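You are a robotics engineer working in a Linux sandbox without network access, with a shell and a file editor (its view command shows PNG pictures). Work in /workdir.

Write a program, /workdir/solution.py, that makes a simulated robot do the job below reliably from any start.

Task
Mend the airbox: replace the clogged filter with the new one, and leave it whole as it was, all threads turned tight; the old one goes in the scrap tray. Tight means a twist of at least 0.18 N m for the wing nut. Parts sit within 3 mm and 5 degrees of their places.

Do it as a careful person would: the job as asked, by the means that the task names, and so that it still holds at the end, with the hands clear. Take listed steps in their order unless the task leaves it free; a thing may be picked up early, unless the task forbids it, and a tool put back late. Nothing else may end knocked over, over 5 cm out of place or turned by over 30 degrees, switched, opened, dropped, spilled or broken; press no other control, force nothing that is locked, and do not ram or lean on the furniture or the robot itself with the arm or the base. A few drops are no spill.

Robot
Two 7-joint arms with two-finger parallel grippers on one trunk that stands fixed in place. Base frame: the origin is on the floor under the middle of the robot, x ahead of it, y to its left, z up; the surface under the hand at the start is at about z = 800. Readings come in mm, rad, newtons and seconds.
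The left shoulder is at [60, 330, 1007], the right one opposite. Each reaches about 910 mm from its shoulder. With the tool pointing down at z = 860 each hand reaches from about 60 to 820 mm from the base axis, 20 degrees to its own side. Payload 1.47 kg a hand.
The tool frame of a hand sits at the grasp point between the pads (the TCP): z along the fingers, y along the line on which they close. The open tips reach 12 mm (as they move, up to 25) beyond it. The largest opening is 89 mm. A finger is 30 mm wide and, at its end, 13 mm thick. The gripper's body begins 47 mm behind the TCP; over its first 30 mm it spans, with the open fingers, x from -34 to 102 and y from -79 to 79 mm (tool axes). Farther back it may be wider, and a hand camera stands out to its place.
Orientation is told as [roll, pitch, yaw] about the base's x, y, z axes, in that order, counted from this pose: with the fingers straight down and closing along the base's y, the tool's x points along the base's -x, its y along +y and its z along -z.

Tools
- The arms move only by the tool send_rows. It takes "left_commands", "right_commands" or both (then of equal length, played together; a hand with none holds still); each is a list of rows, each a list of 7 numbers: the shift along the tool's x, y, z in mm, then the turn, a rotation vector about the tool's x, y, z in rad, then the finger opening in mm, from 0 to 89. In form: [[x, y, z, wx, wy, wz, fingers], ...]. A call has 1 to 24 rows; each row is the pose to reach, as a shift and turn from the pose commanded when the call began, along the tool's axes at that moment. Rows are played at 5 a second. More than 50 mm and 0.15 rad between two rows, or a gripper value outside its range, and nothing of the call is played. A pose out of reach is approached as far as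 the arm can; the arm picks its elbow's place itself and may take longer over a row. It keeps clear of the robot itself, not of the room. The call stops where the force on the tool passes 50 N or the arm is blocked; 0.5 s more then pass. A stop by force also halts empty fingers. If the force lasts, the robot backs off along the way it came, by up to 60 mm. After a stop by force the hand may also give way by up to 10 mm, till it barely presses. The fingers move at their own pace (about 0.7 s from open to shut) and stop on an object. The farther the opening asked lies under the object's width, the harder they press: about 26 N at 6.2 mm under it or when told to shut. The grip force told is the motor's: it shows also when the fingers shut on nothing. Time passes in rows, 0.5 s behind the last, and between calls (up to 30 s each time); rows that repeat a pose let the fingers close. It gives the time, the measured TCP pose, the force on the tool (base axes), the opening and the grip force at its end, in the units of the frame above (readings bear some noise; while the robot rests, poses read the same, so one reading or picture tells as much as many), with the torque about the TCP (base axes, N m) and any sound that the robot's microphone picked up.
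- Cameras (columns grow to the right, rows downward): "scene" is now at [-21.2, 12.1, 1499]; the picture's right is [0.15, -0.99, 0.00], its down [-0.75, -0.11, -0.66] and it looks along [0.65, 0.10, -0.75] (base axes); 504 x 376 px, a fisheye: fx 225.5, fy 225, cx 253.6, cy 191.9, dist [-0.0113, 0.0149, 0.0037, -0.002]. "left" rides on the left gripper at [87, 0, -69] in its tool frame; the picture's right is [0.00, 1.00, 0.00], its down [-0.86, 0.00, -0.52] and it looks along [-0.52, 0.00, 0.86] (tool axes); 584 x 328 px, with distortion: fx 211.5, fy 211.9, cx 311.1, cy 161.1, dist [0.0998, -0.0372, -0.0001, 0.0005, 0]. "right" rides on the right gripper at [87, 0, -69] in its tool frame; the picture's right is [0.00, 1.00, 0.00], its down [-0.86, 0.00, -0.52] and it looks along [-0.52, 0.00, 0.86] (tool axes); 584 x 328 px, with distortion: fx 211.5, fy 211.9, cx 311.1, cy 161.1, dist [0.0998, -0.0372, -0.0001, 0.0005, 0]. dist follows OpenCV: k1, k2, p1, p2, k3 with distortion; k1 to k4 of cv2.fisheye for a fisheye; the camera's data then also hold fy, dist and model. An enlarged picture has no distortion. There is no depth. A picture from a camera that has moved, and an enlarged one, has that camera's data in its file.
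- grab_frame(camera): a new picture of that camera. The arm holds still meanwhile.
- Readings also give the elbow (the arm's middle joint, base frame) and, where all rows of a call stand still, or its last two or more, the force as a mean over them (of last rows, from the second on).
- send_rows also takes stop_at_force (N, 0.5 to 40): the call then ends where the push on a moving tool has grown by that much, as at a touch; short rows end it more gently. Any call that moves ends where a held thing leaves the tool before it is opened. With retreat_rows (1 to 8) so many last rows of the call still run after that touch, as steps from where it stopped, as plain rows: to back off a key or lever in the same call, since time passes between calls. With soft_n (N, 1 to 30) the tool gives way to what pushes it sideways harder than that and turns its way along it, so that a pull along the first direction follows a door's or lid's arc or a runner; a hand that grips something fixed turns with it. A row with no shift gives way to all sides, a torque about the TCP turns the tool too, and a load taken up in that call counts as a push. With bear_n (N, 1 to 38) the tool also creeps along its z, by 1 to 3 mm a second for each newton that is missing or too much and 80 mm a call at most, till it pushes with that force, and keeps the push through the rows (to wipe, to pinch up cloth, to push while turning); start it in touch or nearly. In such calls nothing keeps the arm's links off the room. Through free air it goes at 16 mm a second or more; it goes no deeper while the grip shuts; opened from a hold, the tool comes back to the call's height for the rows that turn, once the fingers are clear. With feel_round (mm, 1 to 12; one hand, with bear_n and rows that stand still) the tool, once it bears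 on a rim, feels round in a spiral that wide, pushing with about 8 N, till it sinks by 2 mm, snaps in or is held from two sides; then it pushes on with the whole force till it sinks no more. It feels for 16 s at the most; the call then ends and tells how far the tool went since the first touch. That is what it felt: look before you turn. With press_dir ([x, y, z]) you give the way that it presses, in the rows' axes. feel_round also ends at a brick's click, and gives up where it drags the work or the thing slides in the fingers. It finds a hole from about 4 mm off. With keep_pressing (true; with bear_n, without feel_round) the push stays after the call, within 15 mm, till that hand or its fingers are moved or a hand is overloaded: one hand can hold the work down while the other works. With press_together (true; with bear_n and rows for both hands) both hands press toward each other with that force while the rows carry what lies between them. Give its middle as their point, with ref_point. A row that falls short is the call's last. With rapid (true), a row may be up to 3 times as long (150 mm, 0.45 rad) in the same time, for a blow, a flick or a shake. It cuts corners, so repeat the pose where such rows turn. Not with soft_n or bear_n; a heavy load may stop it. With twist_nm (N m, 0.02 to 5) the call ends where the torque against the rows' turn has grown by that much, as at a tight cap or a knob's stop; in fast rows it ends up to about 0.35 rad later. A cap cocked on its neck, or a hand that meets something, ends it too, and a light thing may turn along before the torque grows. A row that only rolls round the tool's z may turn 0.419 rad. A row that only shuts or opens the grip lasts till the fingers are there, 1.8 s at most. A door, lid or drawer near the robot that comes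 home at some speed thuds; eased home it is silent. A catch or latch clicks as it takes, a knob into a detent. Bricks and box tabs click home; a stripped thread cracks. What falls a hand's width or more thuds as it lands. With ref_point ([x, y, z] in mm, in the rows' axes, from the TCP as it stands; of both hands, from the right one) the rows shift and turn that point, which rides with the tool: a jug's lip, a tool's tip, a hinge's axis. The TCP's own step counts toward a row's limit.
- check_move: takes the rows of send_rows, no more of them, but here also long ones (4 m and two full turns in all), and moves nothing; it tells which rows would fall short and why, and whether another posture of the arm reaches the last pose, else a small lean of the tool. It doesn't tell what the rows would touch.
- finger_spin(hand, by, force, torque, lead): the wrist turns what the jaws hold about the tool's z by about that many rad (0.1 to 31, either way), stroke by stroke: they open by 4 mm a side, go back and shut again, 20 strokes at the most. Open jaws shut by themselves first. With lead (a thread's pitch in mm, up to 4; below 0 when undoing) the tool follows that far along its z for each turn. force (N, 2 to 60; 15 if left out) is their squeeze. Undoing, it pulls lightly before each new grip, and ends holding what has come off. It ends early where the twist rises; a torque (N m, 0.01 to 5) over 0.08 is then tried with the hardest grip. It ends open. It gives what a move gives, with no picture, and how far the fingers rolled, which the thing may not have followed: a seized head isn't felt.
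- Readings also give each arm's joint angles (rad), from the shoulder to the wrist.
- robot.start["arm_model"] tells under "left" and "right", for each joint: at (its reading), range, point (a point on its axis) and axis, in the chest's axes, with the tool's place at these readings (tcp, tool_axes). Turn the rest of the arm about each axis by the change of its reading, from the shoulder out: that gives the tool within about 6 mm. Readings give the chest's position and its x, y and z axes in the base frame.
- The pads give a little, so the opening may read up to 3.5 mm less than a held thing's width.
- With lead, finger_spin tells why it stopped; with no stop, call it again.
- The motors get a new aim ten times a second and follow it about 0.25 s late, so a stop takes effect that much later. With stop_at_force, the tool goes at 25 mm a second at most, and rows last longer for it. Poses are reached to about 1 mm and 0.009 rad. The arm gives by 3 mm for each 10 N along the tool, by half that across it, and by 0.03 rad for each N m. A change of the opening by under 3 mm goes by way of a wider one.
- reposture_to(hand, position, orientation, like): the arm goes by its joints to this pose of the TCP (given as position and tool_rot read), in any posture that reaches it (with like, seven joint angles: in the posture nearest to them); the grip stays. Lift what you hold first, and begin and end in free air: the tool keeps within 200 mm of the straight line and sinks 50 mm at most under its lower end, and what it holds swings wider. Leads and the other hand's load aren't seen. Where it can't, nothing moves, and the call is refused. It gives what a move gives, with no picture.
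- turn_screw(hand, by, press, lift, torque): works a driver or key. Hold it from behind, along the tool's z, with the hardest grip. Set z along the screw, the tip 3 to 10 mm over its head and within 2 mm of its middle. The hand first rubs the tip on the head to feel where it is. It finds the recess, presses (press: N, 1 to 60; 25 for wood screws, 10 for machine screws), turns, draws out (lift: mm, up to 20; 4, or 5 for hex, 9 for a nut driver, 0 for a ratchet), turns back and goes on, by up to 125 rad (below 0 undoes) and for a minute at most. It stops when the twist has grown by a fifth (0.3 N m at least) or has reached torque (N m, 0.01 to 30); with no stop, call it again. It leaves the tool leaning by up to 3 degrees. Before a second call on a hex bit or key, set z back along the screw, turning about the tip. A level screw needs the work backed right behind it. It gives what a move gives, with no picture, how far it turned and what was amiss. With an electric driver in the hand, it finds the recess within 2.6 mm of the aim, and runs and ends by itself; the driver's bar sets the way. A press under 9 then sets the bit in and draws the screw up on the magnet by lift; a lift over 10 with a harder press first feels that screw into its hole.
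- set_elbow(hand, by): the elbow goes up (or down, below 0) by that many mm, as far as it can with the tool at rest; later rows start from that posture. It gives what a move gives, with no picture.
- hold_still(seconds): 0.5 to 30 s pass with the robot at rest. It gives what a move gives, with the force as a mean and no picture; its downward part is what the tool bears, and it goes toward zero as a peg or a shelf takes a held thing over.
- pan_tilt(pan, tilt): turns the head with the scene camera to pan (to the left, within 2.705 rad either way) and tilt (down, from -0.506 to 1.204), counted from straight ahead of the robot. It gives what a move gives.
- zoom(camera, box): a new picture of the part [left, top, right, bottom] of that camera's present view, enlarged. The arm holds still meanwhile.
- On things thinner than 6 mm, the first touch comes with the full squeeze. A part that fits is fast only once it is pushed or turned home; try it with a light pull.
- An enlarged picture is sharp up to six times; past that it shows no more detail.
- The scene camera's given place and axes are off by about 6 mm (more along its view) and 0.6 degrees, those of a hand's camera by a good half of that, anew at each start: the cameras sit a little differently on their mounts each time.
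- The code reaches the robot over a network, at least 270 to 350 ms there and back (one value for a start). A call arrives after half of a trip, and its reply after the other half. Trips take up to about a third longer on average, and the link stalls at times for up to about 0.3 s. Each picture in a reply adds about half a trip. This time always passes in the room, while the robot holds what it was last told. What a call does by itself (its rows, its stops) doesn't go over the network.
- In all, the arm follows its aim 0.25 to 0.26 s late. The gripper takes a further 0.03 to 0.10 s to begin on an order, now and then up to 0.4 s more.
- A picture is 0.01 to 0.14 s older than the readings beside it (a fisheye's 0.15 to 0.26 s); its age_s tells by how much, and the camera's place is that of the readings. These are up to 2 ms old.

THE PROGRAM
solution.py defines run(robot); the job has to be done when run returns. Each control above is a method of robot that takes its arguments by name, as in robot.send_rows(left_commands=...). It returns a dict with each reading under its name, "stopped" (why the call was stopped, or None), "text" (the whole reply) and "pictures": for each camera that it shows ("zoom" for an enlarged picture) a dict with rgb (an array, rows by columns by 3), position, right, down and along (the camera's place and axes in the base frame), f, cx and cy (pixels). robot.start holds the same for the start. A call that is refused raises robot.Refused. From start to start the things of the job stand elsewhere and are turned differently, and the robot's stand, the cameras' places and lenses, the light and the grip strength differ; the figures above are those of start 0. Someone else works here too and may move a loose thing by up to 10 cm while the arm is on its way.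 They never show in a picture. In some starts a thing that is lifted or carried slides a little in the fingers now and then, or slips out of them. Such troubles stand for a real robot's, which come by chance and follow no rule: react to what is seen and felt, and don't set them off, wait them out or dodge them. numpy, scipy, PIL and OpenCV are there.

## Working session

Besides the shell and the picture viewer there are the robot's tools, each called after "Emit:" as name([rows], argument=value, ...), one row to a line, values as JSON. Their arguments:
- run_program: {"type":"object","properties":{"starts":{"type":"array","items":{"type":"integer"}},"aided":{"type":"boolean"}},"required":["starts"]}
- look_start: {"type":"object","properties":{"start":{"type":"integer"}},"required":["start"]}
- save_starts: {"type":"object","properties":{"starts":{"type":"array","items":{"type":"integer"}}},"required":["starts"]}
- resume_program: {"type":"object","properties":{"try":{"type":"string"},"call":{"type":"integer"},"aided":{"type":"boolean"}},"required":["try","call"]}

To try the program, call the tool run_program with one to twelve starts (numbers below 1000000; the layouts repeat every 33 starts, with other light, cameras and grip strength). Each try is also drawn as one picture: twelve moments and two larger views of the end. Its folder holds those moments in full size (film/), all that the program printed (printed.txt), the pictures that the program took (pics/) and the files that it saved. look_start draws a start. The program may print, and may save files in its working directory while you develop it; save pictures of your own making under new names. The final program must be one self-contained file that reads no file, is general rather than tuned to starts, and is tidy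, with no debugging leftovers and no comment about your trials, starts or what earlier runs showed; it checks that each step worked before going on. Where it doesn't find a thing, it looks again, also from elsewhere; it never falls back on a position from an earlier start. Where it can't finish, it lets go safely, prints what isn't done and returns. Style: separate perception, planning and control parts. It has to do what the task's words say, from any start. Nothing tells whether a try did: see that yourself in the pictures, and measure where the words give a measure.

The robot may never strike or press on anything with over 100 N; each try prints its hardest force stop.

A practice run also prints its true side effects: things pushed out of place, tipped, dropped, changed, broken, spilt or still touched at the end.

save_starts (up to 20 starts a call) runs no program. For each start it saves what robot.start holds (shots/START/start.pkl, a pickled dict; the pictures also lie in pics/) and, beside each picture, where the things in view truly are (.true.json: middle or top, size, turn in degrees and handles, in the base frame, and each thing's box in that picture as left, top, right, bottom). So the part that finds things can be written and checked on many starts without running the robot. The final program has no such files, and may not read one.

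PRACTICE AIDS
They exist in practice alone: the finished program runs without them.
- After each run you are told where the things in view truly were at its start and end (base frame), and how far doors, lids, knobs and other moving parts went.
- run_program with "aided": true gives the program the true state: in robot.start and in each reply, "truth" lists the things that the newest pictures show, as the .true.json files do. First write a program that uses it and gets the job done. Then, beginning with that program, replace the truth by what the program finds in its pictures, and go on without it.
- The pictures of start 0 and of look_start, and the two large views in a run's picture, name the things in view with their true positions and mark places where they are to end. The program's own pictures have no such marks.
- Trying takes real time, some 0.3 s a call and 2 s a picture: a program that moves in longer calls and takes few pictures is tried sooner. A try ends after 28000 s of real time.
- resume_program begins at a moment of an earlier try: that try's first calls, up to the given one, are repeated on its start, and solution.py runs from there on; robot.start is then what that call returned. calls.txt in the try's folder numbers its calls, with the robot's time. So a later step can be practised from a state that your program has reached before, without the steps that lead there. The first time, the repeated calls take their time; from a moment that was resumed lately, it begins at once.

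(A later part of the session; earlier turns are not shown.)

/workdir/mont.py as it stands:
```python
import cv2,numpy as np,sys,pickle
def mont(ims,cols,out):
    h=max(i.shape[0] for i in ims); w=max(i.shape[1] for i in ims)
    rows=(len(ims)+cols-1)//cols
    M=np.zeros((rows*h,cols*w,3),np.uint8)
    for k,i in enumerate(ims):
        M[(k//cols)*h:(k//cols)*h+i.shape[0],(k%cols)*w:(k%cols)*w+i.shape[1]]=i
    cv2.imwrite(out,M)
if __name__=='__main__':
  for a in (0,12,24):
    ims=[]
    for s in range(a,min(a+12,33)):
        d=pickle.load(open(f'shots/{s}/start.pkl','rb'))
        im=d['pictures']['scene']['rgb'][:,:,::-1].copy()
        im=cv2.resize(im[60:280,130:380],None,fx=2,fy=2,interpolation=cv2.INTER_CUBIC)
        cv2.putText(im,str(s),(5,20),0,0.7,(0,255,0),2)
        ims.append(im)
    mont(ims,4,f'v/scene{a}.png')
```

View /workdir/v/scene0.png

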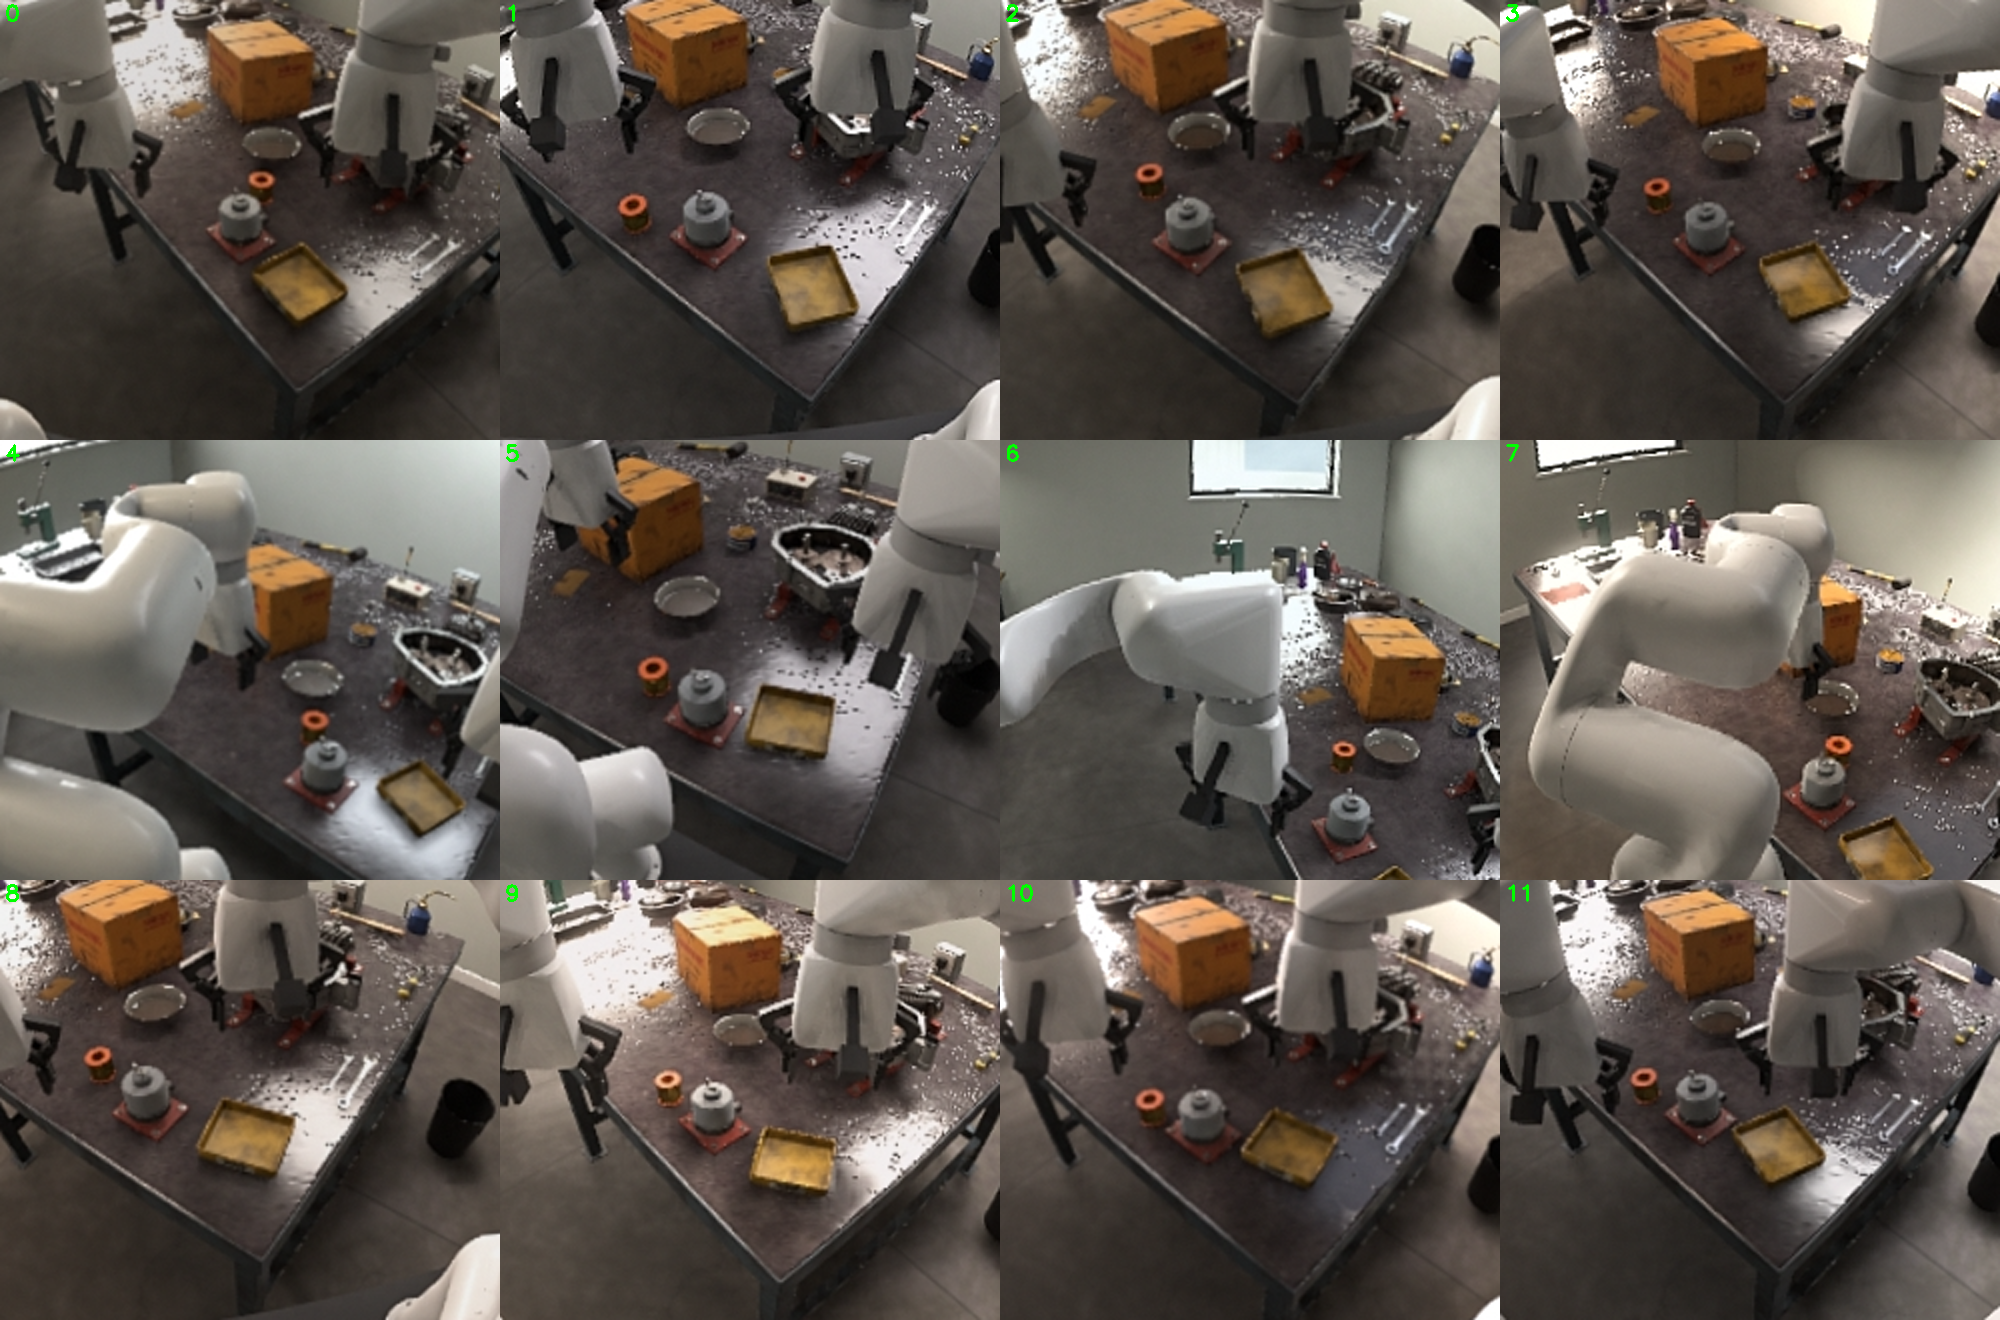

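View /workdir/v/scene12.png

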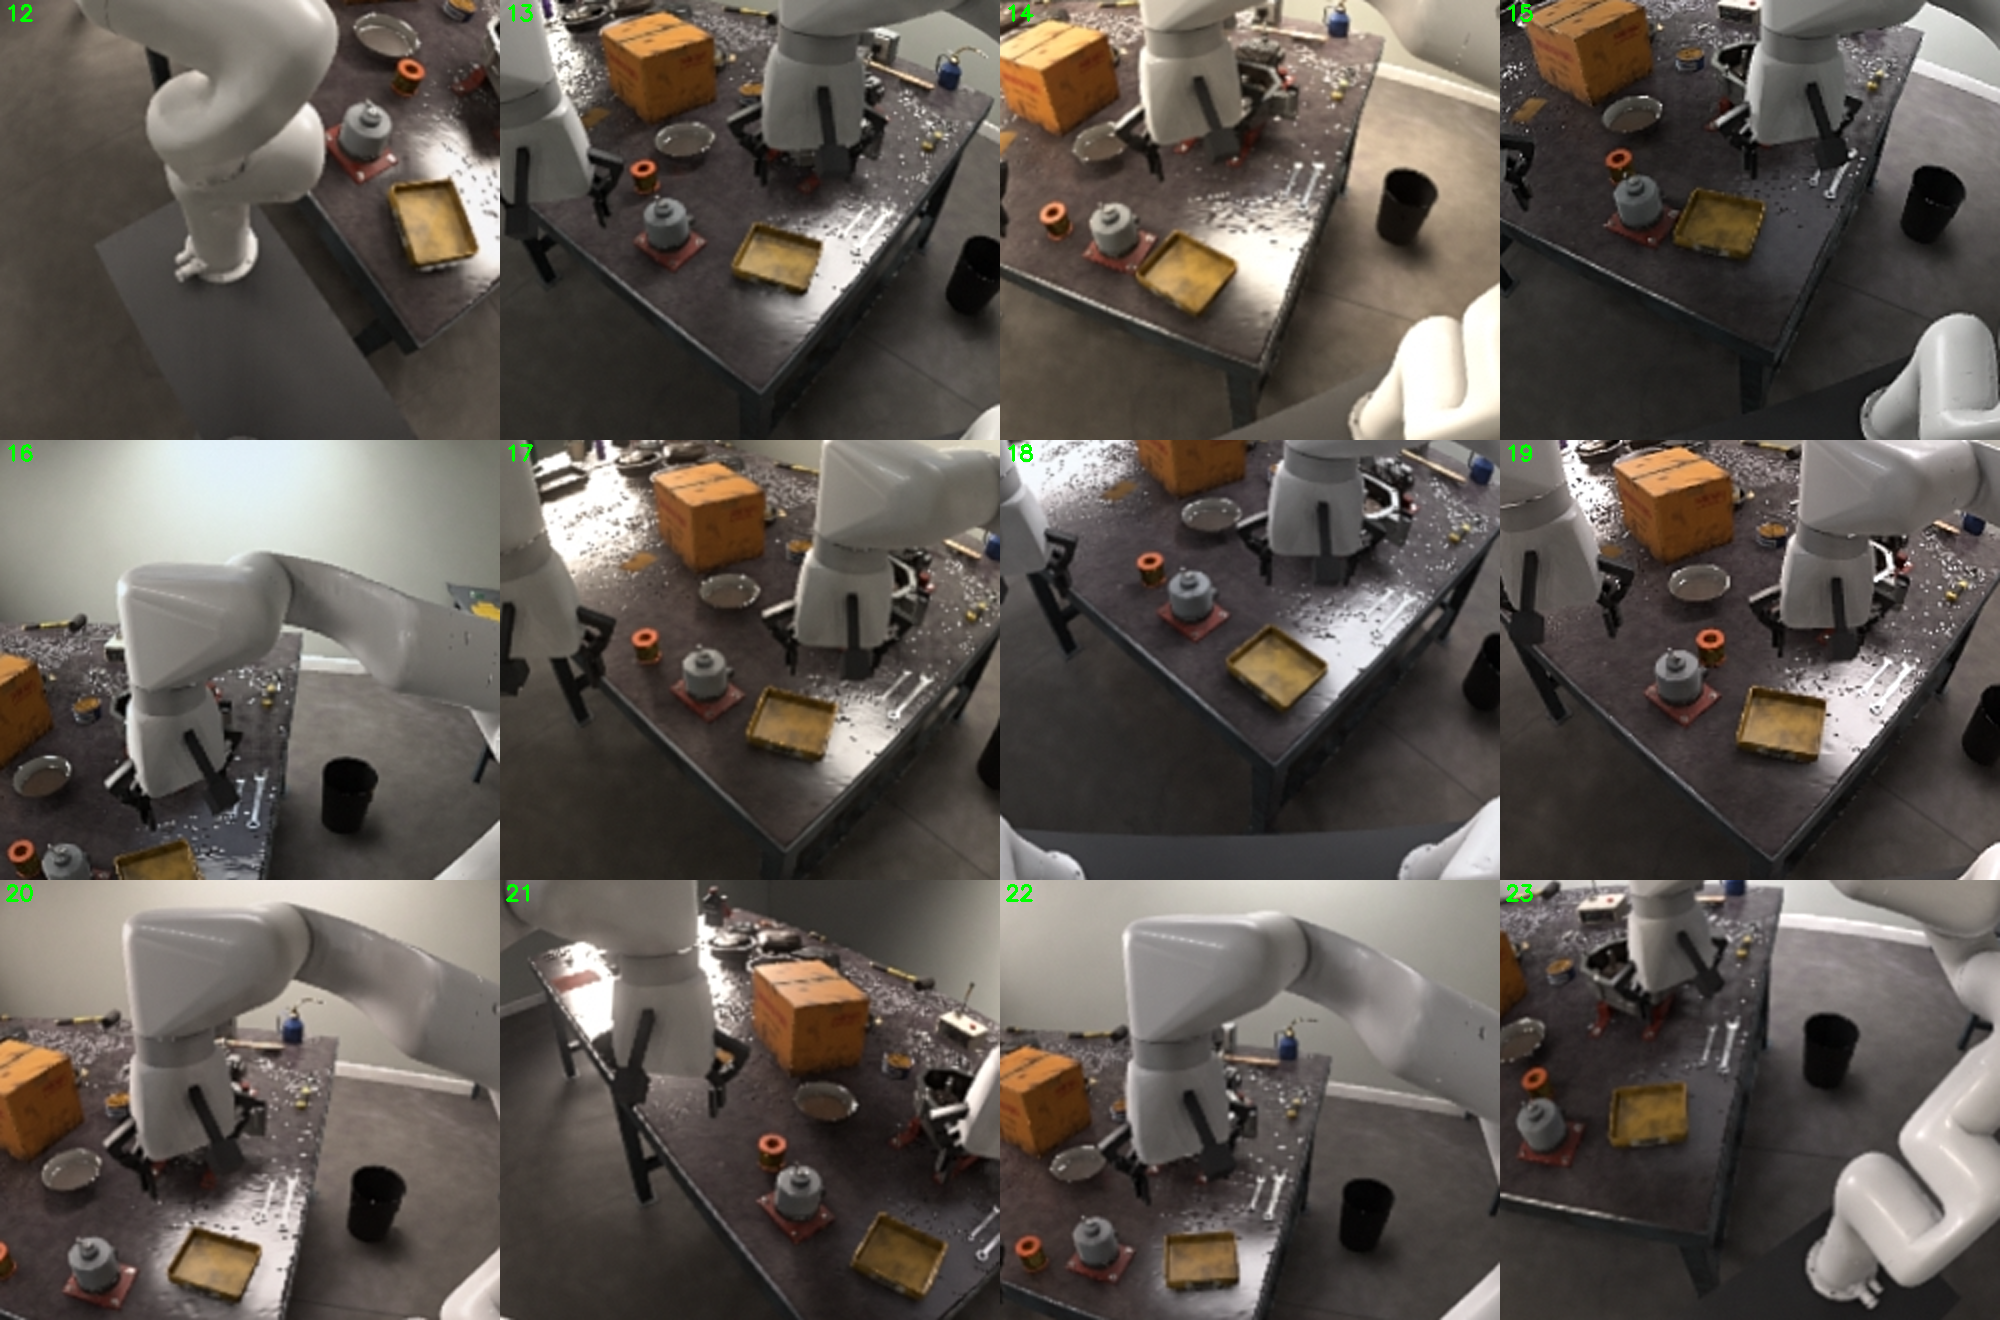

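View /workdir/v/scene24.png

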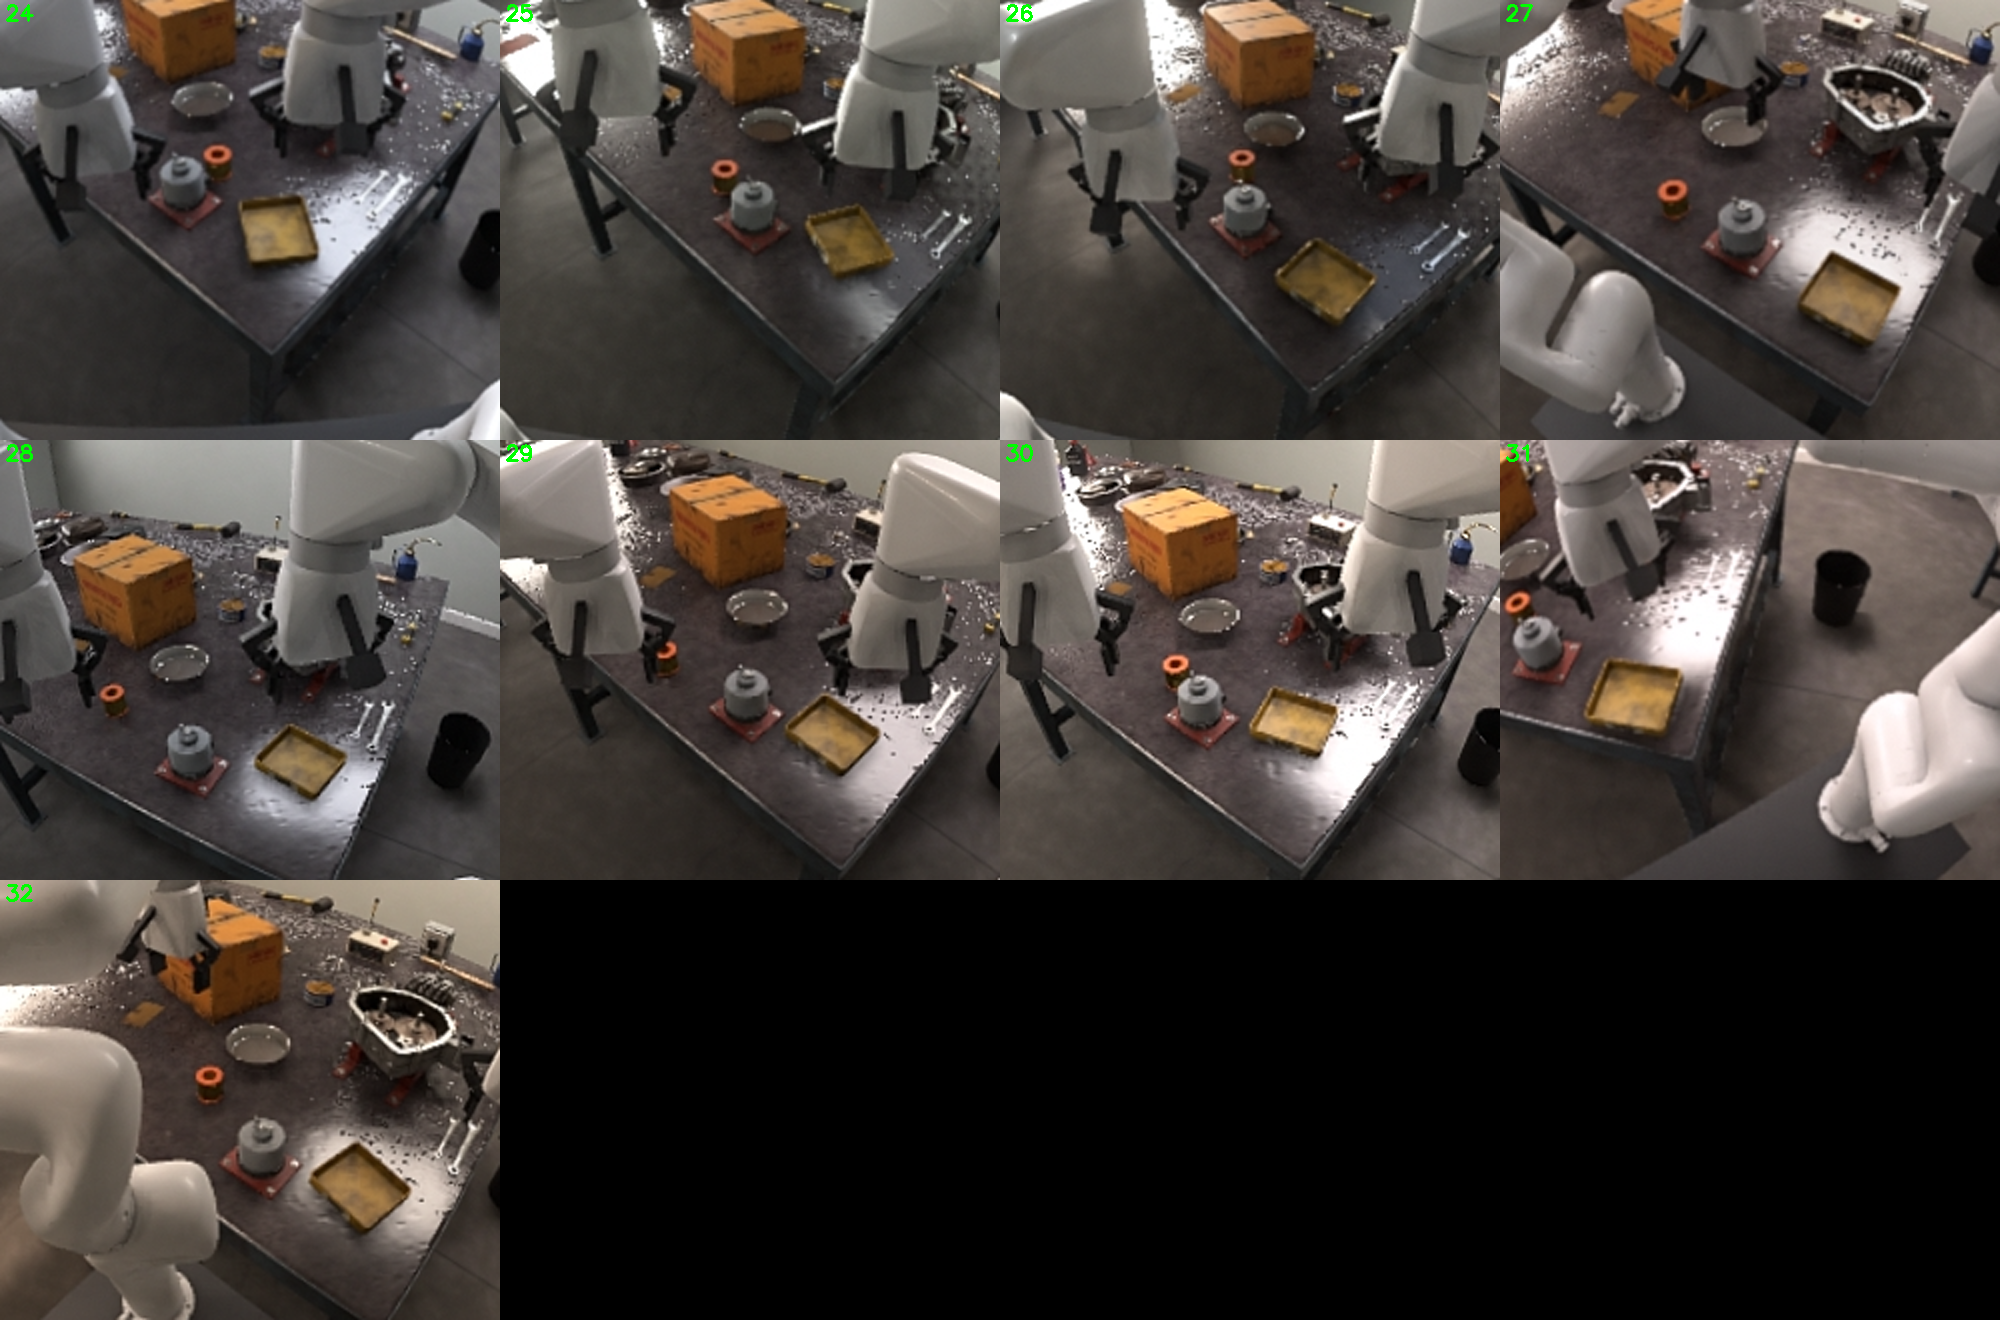

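```bash
cd /workdir; cat > lib0.py <<'E'
import numpy as np, cv2, pickle
from scipy.spatial.transform import Rotation as Rot
R0=np.diag([-1.,1.,-1.])
def rpy2R(r): return Rot.from_euler('xyz',r).as_matrix()@R0
def down(yaw,pitch=0,roll=0): return Rot.from_euler('xyz',[roll,pitch,yaw]).as_matrix()@R0
class Arm:
    def __init__(s,robot,hand):
        s.robot=robot; s.hand=hand; s.take(robot.start); s.open=s.opening
        s.cp=s.p.copy(); s.cR=s.R.copy()
    def take(s,r):
        h=s.hand; s.r=r
        s.p=np.array(r[h+'_position'],float); s.R=rpy2R(r[h+'_tool_rot']); s.opening=r[h+'_opening']
        s.F=np.array(r[h+'_wrist_force']); s.T=np.array(r[h+'_torque']); s.q=np.array(r[h+'_joint angles'])
        return r
    def sync(s): s.cp=s.p.copy(); s.cR=s.R.copy()
    def say(s,tag=''):
        r=s.r;h=s.hand
        print(tag,'t',r['time_s'],'p',s.p,'rot',r[h+'_tool_rot'],'F',s.F,'T',s.T,'open',s.opening,'gf',r[h+'_grip_force'],'q',s.q,'stop',r['stopped'],'pics',list(r.get('pictures',{})))
    def rows(s,rows,**k):
        r=s.robot.send_rows(**{s.hand+'_commands':[list(map(float,x)) for x in rows]},**k)
        s.take(r); s.open=rows[-1][6]
        if r['stopped'] or k.get('bear_n') or k.get('soft_n'): s.sync()
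        else:
            s.cp=s.cp+s.cR@np.array(rows[-1][:3]); s.cR=s.cR@Rot.from_rotvec(rows[-1][3:6]).as_matrix()
        return r
    def go(s,p=None,R=None,op=None,step=40,astep=0.13,hold=0,**k):
        p=s.cp.copy() if p is None else np.array(p,float); R=s.cR.copy() if R is None else R
        op=s.open if op is None else op
        while True:
            d=s.cR.T@(p-s.cp); w=Rot.from_matrix(s.cR.T@R).as_rotvec()
            n=max(1,int(np.ceil(np.linalg.norm(d)/step)),int(np.ceil(np.linalg.norm(w)/astep)))
            m=min(n,24-hold)
            rows=[[*(d*i/n),*(w*i/n),op] for i in range(1,m+1)]
            if m==n: rows+= [rows[-1]]*hold
            r=s.rows(rows,**k)
            if m==n or r['stopped']: return r
def proj(pic,X):
    X=np.atleast_2d(np.array(X,float))-pic['position']
    c=np.stack([X@pic['right'],X@pic['down'],X@pic['along']],1)
    x=c[:,0]/c[:,2]; y=c[:,1]/c[:,2]
    m=pic.get('model')
    if m=='radial':
        k1,k2,p1,p2,k3=pic['dist']; r2=x*x+y*y; g=1+k1*r2+k2*r2*r2+k3*r2**3
        x,y=x*g+2*p1*x*y+p2*(r2+2*x*x),y*g+p1*(r2+2*y*y)+2*p2*x*y
    elif m=='fisheye':
        r=np.hypot(c[:,0],c[:,1])+1e-9; t=np.arctan2(r,c[:,2]); k=pic['dist']
        td=t*(1+k[0]*t**2+k[1]*t**4+k[2]*t**6+k[3]*t**8); x=c[:,0]/r*td; y=c[:,1]/r*td
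    return np.stack([pic['f']*x+pic['cx'],pic.get('fy',pic['f'])*y+pic['cy']],1)
def save(pic,name):
    cv2.imwrite(name+'.png',pic['rgb'][:,:,::-1]); pickle.dump(pic,open(name+'.pkl','wb'))
def zoom_at(robot,cam,X,half,name=None,pic=None):
    pic=pic or robot.grab_frame(camera=cam)['pictures'][cam]
    u=proj(pic,X)[0]; H,W=pic['rgb'].shape[:2]
    hw=half*W/H
    u=np.clip(u,[hw,half],[W-hw,H-half])
    z=robot.zoom(camera=cam,box=[int(u[0]-hw),int(u[1]-half),int(u[0]+hw),int(u[1]+half)])
    z=z['pictures']['zoom']
    if name: save(z,name); save(pic,name+'_full')
    return z
def truth(r,name):
    for t in r.get('truth',[]):
        if t['name']==name and 'centre' in t: return t
E
cat > exp.py <<'E'
def run(robot):
    print(robot.start.keys()); print(robot.start.get('arm_model')); print(robot.start['truth'])
    a=Arm(robot,'left')
    c=np.array(truth(robot.start,'wing nut')['centre'])
    f=np.array(truth(robot.start,'new filter')['centre'])
    r=a.go([c[0],c[1],1000],down(0)); a.say('above'); print(r['text']); print(r.keys())
    z=zoom_at(robot,'left',c-[0,0,40],80,'a0'); print({k:(v if k!='rgb' else v.shape) for k,v in z.items()})
    zoom_at(robot,'left',f,50,'f0')
    zoom_at(robot,'scene',c-[0,0,40],30,'s0')
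    r=a.go([c[0]-130,c[1],930],down(0,-0.6)); a.say('side'); 
    zoom_at(robot,'left',c-[0,0,40],80,'a1')
    zoom_at(robot,'left',c,30,'a2')
    r=a.go([c[0]-60,c[1]+100,1000],down(-0.8,-0.3)); a.say('side2'); 
    r=a.go([c[0]-30,c[1]+130,930],down(-1.3,-0.6)); a.say('side2'); 
    zoom_at(robot,'left',c-[0,0,40],80,'a3')
    zoom_at(robot,'left',c,30,'a4')
    zoom_at(robot,'left',f,40,'f1')
E
cat lib0.py exp.py > solution.py
```

```text
(no output)
```

Emit:
run_program(starts=[0], aided=true)

```text
start 0: the program ran to its end; ended at 16 s after 20 calls; force stops 0; side effects: none; picture: runs/004_start0/film.png
truly, at the start (base frame, mm): new filter middle [788.0, 101.0, 829.0], turned -101.0 degrees; grey airbox cover middle [651.0, 127.0, 870.0], turned -135.0 degrees; wing nut middle [651.0, 127.0, 917.0], turned -135.0 degrees; scrap tray top [528.0, -10.0, 804.0], turned -137.0 degrees; scrap tray middle [528.0, -10.0, 815.0], turned -137.0 degrees
truly, at the end (base frame, mm): new filter middle [788.0, 101.0, 829.0], turned -101.0 degrees; grey airbox cover middle [651.0, 127.0, 870.0], turned -135.0 degrees; wing nut middle [651.0, 127.0, 917.0], turned -135.0 degrees; scrap tray top [528.0, -10.0, 804.0], turned -137.0 degrees; scrap tray middle [528.0, -10.0, 815.0], turned -137.0 degrees; bolt dish middle [972.0, 95.0, 821.0], turned -135.0 degrees
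truly, parts that move: gear selector star turns from 0 (shut) to 216 (open) degrees: 0 at the start, 0 to 0 on the way, 0 at the end
{'name': 'scrap tray', 'top': [528.0, -10.0, 804.0], 'size': [138.0, 118.0], 'yaw': -137.0}, {'name': 'scrap tray', 'centre': [528.0, -10.0, 815.0], 'size': [150.0, 130.0, 30.0], 'yaw': -137.0, 'tilt': 0, 'foot_top_z': [800.0, 830.0]}]
above t 3.1 p [ 652.2  123.2 1003.2] rot [0.0, 0.001, 0.002] F [-0.2  0.1 -0.2] T [ 0.   -0.02  0.  ] open 88.9 gf 0.1 q [ 2.859 -0.838 -1.986  1.124 -0.747  1.59  -2.454] stop None pics []
time_s: 3.1
left_position: [652.2, 123.2, 1003.2]
left_tool_rot: [0.0, 0.001, 0.002]
left_wrist_force: [-0.2, 0.1, -0.2]
left_torque: [0.0, -0.02, 0.0]
left_opening: 88.9
left_grip_force: 0.1
left_joint angles: [2.859, -0.838, -1.986, 1.124, -0.747, 1.59, -2.454]
left_elbow: [297.4, 349.9, 1184.3]
right_position: [386.2, -67.8, 1193.9]
right_tool_rot: [0.0, 0.0, 0.001]
right_wrist_force: [-0.9, -0.1, 0.5]
right_torque: [-0.02, -0.02, -0.02]
right_opening: 88.8
right_grip_force: 0.1
right_joint angles: [0.604, -0.115, 0.066, 1.506, 0.007, 1.751, -2.471]
right_elbow: [72.9, -317.9, 1303.6]
left joints allow a turn about the tool's z of: [0.698, -5.585]
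chest position: [-0.7, 0.5, 1007.6]
chest axes: [[1.0, 0.0, 0.0], [0.0, 1.0, 0.0], [0.0, 0.0, 1.0]]
head pan, tilt: [0.148, 0.855]
dict_keys(['stopped', 'text', 'time_s', 'left_position', 'left_tool_rot', 'left_wrist_force', 'left_torque', 'left_opening', 'left_grip_force', 'left_joint angles', 'left_elbow', 'right_position', 'right_tool_rot', 'right_wrist_force', 'right_torque', 'right_opening', 'right_grip_force', 'right_joint angles', 'right_elbow', "left joints allow a turn about the tool's z of", 'chest position', 'chest axes', 'head pan, tilt', 'truth', 'pictures'])
{'position': array([ 565.7,  123.4, 1072.3]), 'right': array([1.e-04, 1.e+00, 0.e+00]), 'down': array([ 0.8553, -0.    ,  0.5182]), 'along': array([ 5.182e-01, -1.000e-04, -8.553e-01]), 'f': 440.8, 'cx': 285.6, 'cy': 221.8, 'age_s': 0.029, 'rgb': (327, 584, 3)}
side t 8.4 p [520.7 125.5 932.3] rot [0.0, -0.599, -0.004] F [-0.6 -0.5  0.1] T [ 0.03  0.02 -0.01] open 88.9 gf 0.1 q [ 1.745 -0.284 -1.262  2.393 -1.166  0.548 -1.775] stop None pics []
side2 t 12.4 p [ 593.3  227.7 1004.4] rot [-0.005, -0.308, -0.806] F [-1.1 -0.8  0.8] T [0.07 0.01 0.04] open 88.9 gf 0.0 q [ 2.063 -1.25  -1.239  1.864 -1.178  1.47  -3.067] stop None pics []
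side2 t 13.5 p [597.1 231.6 994.7] rot [-0.012, -0.336, -0.859] F [ 0.4 -0.3 -0.1] T [-0.03 -0.03 -0.02] open 88.9 gf 0.0 q [ 2.213 -1.634 -1.012  1.861 -1.482  1.787 -3.063] stop None pics []
```

```bash
cd /workdir; ls runs/004_start0 runs/004_start0/*/; head -c 3500 runs/004_start0/printed.txt; cat runs/004_start0/calls.txt; python3 -c "
from mont import *
d='runs/004_start0/'
mont([cv2.imread(d+n+'.png') for n in ['a0_full','a0','f0','s0','a1_full','a1','a2','a3','a4']],3,'v/m.png')"
```

```text
runs/004_start0:
a0.pkl
a0.png
a0_full.pkl
a0_full.png
a1.pkl
a1.png
a1_full.pkl
a1_full.png
a2.pkl
a2.png
a2_full.pkl
a2_full.png
a3.pkl
a3.png
a3_full.pkl
a3_full.png
a4.pkl
a4.png
a4_full.pkl
a4_full.png
calls.txt
f0.pkl
f0.png
f0_full.pkl
f0_full.png
f1.pkl
f1.png
f1_full.pkl
f1_full.png
film
film.png
pics
printed.txt
s0.pkl
s0.png
s0_full.pkl
s0_full.png
solution.py

runs/004_start0/film/:
00_0s.png
01_0s.png
02_5s.png
03_5s.png
04_5s.png
05_5s.png
06_13s.png
07_13s.png
08_13s.png
09_13s.png
10_16s.png
11_16s.png

runs/004_start0/pics/:
000_left.json
000_left.png
000_right.json
000_right.png
000_scene.json
000_scene.png
002_left.json
002_left.png
003_zoom.json
003_zoom.png
004_left.json
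004_left.png
005_zoom.json
005_zoom.png
006_scene.json
006_scene.png
007_zoom.json
007_zoom.png
009_left.json
009_left.png
010_zoom.json
010_zoom.png
011_left.json
011_left.png
012_zoom.json
012_zoom.png
016_left.json
016_left.png
017_zoom.json
017_zoom.png
018_left.json
018_left.png
019_zoom.json
019_zoom.png
020_left.json
020_left.png
021_zoom.json
021_zoom.png
dict_keys(['stopped', 'text', 'time_s', 'left_position', 'left_tool_rot', 'left_wrist_force', 'left_torque', 'left_opening', 'left_grip_force', 'left_joint angles', 'left_elbow', 'right_position', 'right_tool_rot', 'right_wrist_force', 'right_torque', 'right_opening', 'right_grip_force', 'right_joint angles', 'right_elbow', 'chest position', 'chest axes', 'head pan, tilt', 'truth', 'pictures', 'arm_model'])
{'left': {'at': [1.5331, -0.76044, -0.85277, 1.91951, -0.55571, 1.75022, -2.41117], 'range': [[-3.05433, 3.05433], [-2.02458, 2.05949], [-3.05433, 3.05433], [-0.05236, 3.15905], [-3.05433, 3.05433], [-1.65806, 3.10669], [-3.05433, 3.05433]], 'point': [[60.0, 330.0, 0.0], [60.0, 330.0, 0.0], [52.4, 531.8, 212.3], [92.8, 508.3, 236.1], [362.4, 321.8, 362.1], [362.4, 321.8, 362.1], [419.0, 271.1, 265.1]], 'axis': [[0.0, 0.0, -1.0], [0.9993, 0.0377, 0.0], [0.026, -0.6888, -0.7245], [0.6369, 0.57, -0.5191], [-0.733, 0.6563, -0.1786], [0.6671, 0.745, 0.0], [-0.0001, 0.0001, 1.0]], 'slides': [False, False, False, False, False, False, False], 'tcp': [419.0, 271.1, 115.3], 'tool_axes': [[-1.0, -0.0002, -0.0001], [-0.0002, 1.0, -0.0001], [0.0001, -0.0001, -1.0]]}, 'right': {'at': [0.60319, -0.11519, 0.06632, 1.50622, 0.00768, 1.75022, -2.47121], 'range': [[-3.05433, 3.05433], [-2.02458, 2.05949], [-3.05433, 3.05433], [-0.05236, 3.15905], [-3.05433, 3.05433], [-1.65806, 3.10669], [-3.05433, 3.05433]], 'point': [[60.0, -330.0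, 0.0], [60.0, -330.0, 0.0], [32.3, -349.1, 291.1], [73.2, -316.7, 297.1], [326.0, -115.5, 434.5], [326.0, -115.5, 434.5], [385.6, -68.3, 337.5]], 'axis': [[0.0, 0.0, 1.0], [-0.5672, 0.8236, 0.0], [-0.0946, -0.0652, 0.9934], [-0.6202, 0.7844, -0.0076], [0.771, 0.6113, 0.1786], [-0.6213, 0.7836, 0.0], [0.0001, 0.0001, -1.0]], 'slides': [False, False, False, False, False, False, False], 'tcp': [385.6, -68.2, 187.7], 'tool_axes': [[-1.0, 0.0, -0.0001], [0.0, 1.0, 0.0001], [0.0001, 0.0001, -1.0]]}}
[{'name': 'new filter', 'centre': [788.0, 101.0, 829.0], 'size': [56.0, 56.0, 58.0], 'yaw': -101.0, 'tilt': 0, 'foot_top_z': [800.0, 858.0]}, {'name': 'grey airbox cover', 'centre': [651.0, 127.0, 870.0], 'size': [84.0, 84.0, 77.0], 'yaw': -135.0, 'tilt': 0, 'foot_top_z': [831.0, 908.0]}, {'name': 'wing nut', 'centre': [651.0, 127.0, 917.0], 'size': [37.0, 15.0, 18.0], 'yaw': -135.0, 'tilt': 0, 'foot_top_z': [908.0, 926.0]}, {'name': 'scrap tray', 'top': [528.0, -10.0, 804.0], 'size': [138.0, 118.0], 'yaw': -137.0}, {'name': 'scrap tray', 'centre': [528.0, -10.0, 815.0], 'size': [150.0, 130.0, 30.0], 'yaw': -137.0, 'tilt': 0, 'foot_top_z': [800.0, 830.0]}]
above t 3.1 p [ 652.2  123.2 1003.2] rot [0.0, 0.001, 0.002] F [-0.2  0.1 -0.2] T [ 0.   -0.02  0.  ] open 88.9 gf 0.1 q [ 2.859 -0.838 -1.986  1.124 -0.747  1.59  -2.454] stop None pics []
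time_s: 3.1
left_position: [652.2, 123.2, 1003.2]
left_tool_rot: [0.0, 0.001, 0.002]
left_wrist_force: [-0.2, 0.1, -0.2]
left_torque: [0.0, -0.02, 0.0]
left_opening: 88.9
left_grip_force: 0.1
left_joint angles: [2.859, -0.838, -1.986, 1.124, -0.747, 1.59, -2.454]
left_elbow: [297.4, 349.9, 1184.3]
right_position: [386.2, -67.8, 1193.9]
right_tool_rot: [0.0, 0.0, 0.001]
right_wrist_force: [-0.9, -0.1, 0.5]
right_torque: [-0.02, -0.02, -0.02]
right_opening: 88.8
right_grip_force: 0.1
right_joint angles: [0.604, -0.115, 0.066, 1.506, 0.007, 1.751, -2.471]
right_elbow: [72.9, -317.9, 1303.6]
left joints allow a turn about the tool's z of: [0.698, -5.585]
chest position: [-0.7, 0.5, 1007.6]
chest axes1 3.1 s send_rows
2 3.4 s grab_frame
3 3.9 s zoom
4 4.4 s grab_frame
5 4.8 s zoom
6 5.3 s grab_frame
7 5.7 s zoom
8 8.4 s send_rows
9 8.7 s grab_frame
10 9.2 s zoom
11 9.6 s grab_frame
12 10.1 s zoom
13 12.4 s send_rows
14 13.5 s send_rows
15 13.8 s grab_frame
16 14.2 s zoom
17 14.7 s grab_frame
18 15.1 s zoom
19 15.6 s grab_frame
20 16.0 s zoom
```

View /workdir/v/m.png

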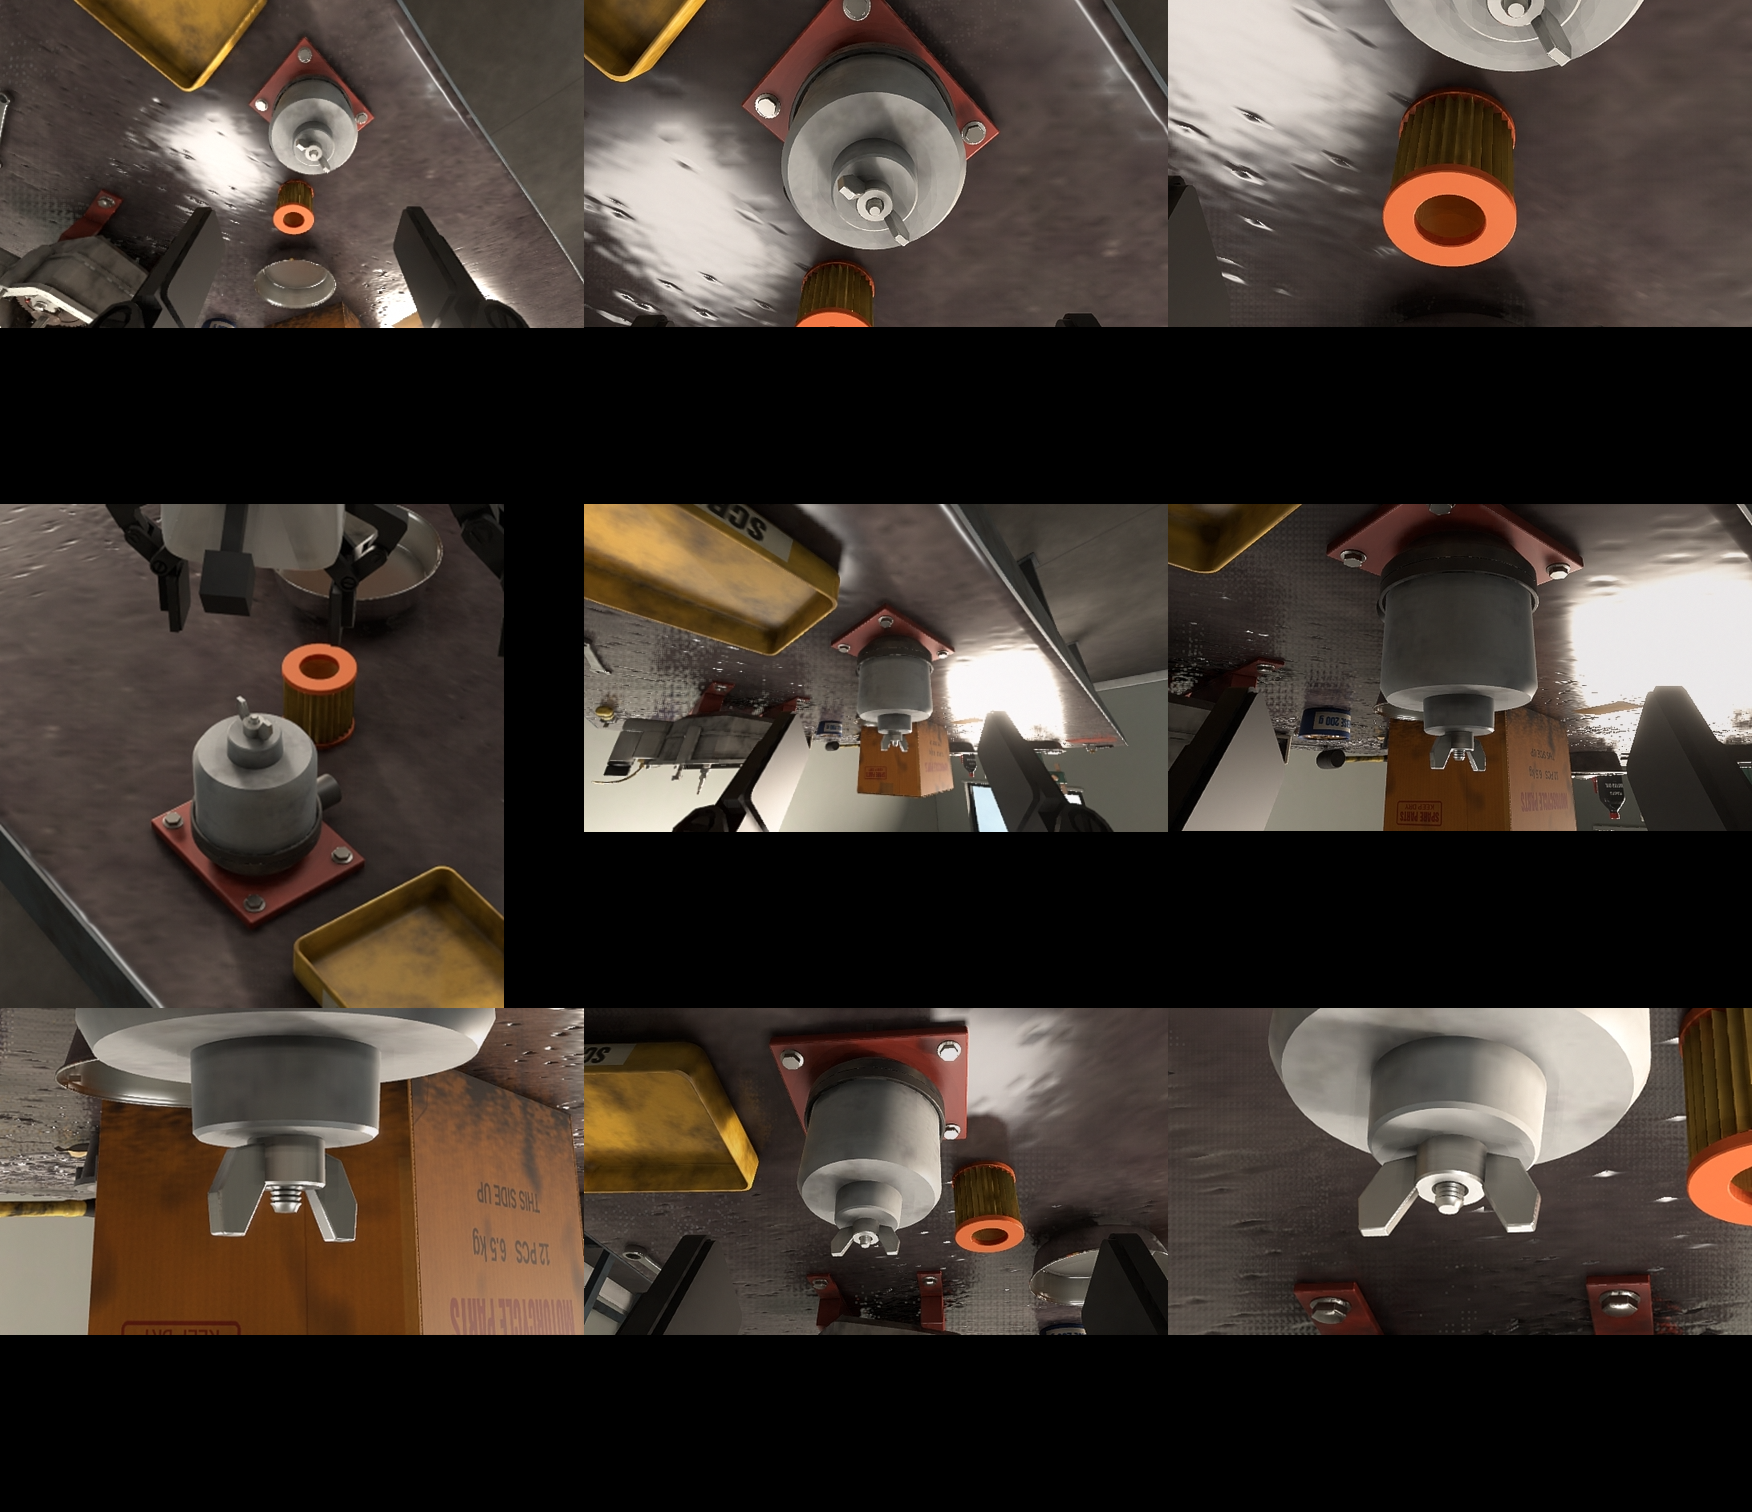

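```bash
cd /workdir; cat > exp.py <<'E'
def tr(r,*names):
    for t in r.get('truth',[]):
        if t['name'] in names or not names: print('   ',t)
def extra(r):
    print('   TEXT', [l for l in r['text'].split('\n') if not l.startswith(('left_','right_','chest','head','time_s'))])
def run(robot):
    a=Arm(robot,'left')
    c=np.array(truth(robot.start,'wing nut')['centre'])
    r=a.go([c[0],c[1],1000],down(np.radians(135)),op=60,hold=2); a.say('above'); extra(r)
    r=a.go([c[0],c[1],935],hold=2); a.say('at')
    zoom_at(robot,'left',c,50,'a0')
    r=a.go(op=31,hold=4); a.say('grip'); extra(r)
    zoom_at(robot,'left',c,50,'a1')
    r=a.take(robot.finger_spin(hand='left',by=-6.28,force=20,lead=-1.0)); a.sync(); a.say('spin'); extra(r); 
    zoom_at(robot,'left',c,50,'a2'); tr(robot.grab_frame(camera='left'),'wing nut')
    r=a.take(robot.finger_spin(hand='left',by=-6.28,force=20,lead=-1.0)); a.sync(); a.say('spin'); extra(r); 
    zoom_at(robot,'left',c,50,'a3'); tr(robot.grab_frame(camera='left'),'wing nut')
E
cat lib0.py exp.py > solution.py
```

```text
(no output)
```

Emit:
run_program(starts=[0], aided=true)

```text
start 0: the program ran to its end; ended at 86 s after 15 calls; force stops 0; side effects: none; picture: runs/005_start0/film.png
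truly, at the start (base frame, mm): new filter middle [788.0, 101.0, 829.0], turned -101.0 degrees; grey airbox cover middle [651.0, 127.0, 870.0], turned -135.0 degrees; wing nut middle [651.0, 127.0, 917.0], turned -135.0 degrees; scrap tray top [528.0, -10.0, 804.0], turned -137.0 degrees; scrap tray middle [528.0, -10.0, 815.0], turned -137.0 degrees
truly, at the end (base frame, mm): new filter middle [788.0, 101.0, 829.0], turned -101.0 degrees; grey airbox cover middle [651.0, 127.0, 870.0], turned -135.0 degrees; wing nut middle [651.0, 127.0, 919.0], turned -136.0 degrees; scrap tray top [528.0, -10.0, 804.0], turned -137.0 degrees; scrap tray middle [528.0, -10.0, 815.0], turned -137.0 degrees; bolt dish middle [972.0, 95.0, 821.0], turned -135.0 degrees; cover bolt middle [921.0, -133.0, 938.0], turned -135.0 degrees; cover bolt middle [820.0, -226.0, 938.0], turned -135.0 degrees; gear selector star middle [864.0, -214.0, 913.0], turned to 0.0 degrees (shut 0.0, open 216.0); spanner middle [683.0, -279.0, 803.0], turned -43.0 degrees
truly, parts that move: gear selector star turns from 0 (shut) to 216 (open) degrees: 0 at the start, 0 to 0 on the way, 0 at the end
above t 5.0 p [ 652.5  125.7 1001.4] rot [0.0, 0.002, 2.356] F [ 0.1 -0.4 -0.1] T [-0.04 -0.04  0.  ] open 60.1 gf 0.1 q [ 2.957 -0.703 -2.276  1.157 -0.517  1.491 -0.195] stop None pics []
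   TEXT ["left joints allow a turn about the tool's z of: [2.967, -3.316]"]
at t 6.5 p [652.6 124.7 935.4] rot [0.0, 0.002, 2.356] F [-0.4  0.1  0.8] T [ 0.01  0.01 -0.05] open 60.1 gf 0.0 q [ 2.896 -0.737 -2.262  1.332 -0.564  1.326 -0.152] stop None pics []
grip t 9.7 p [652.5 124.5 935.8] rot [0.0, 0.002, 2.356] F [-0.3  0.2  0.4] T [ 0.02 -0.03  0.01] open 36.6 gf 20.3 q [ 2.896 -0.737 -2.262  1.332 -0.562  1.326 -0.152] stop None pics []
   TEXT ["left joints allow a turn about the tool's z of: [3.142, -3.316]"]
spin t 46.4 p [649.4 127.5 937.7] rot [-0.003, 0.008, 2.35] F [-0.3  0.3  0.3] T [ 0.01 -0.04  0.01] open 54.3 gf 0.0 q [ 2.723 -0.981 -1.826  1.314 -0.939  1.501  0.007] stop None pics []
   TEXT ['fingers rolled: -6.283', 'strokes: 4']
    {'name': 'wing nut', 'centre': [651.0, 127.0, 918.0], 'size': [37.0, 15.0, 18.0], 'yaw': -136.0, 'tilt': 0, 'foot_top_z': [909.0, 927.0]}
spin t 84.4 p [650.9 127.8 941. ] rot [-0.001, -0.001, 2.35] F [ 0.  -0.5 -0.2] T [-0.01  0.01 -0.01] open 54.3 gf 0.0 q [ 2.723 -1.04  -1.751  1.283 -1.012  1.567  0.024] stop None pics []
   TEXT ['fingers rolled: -6.283', 'strokes: 4']
    {'name': 'wing nut', 'centre': [651.0, 127.0, 919.0], 'size': [37.0, 15.0, 18.0], 'yaw': -136.0, 'tilt': 0, 'foot_top_z': [910.0, 928.0]}
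```

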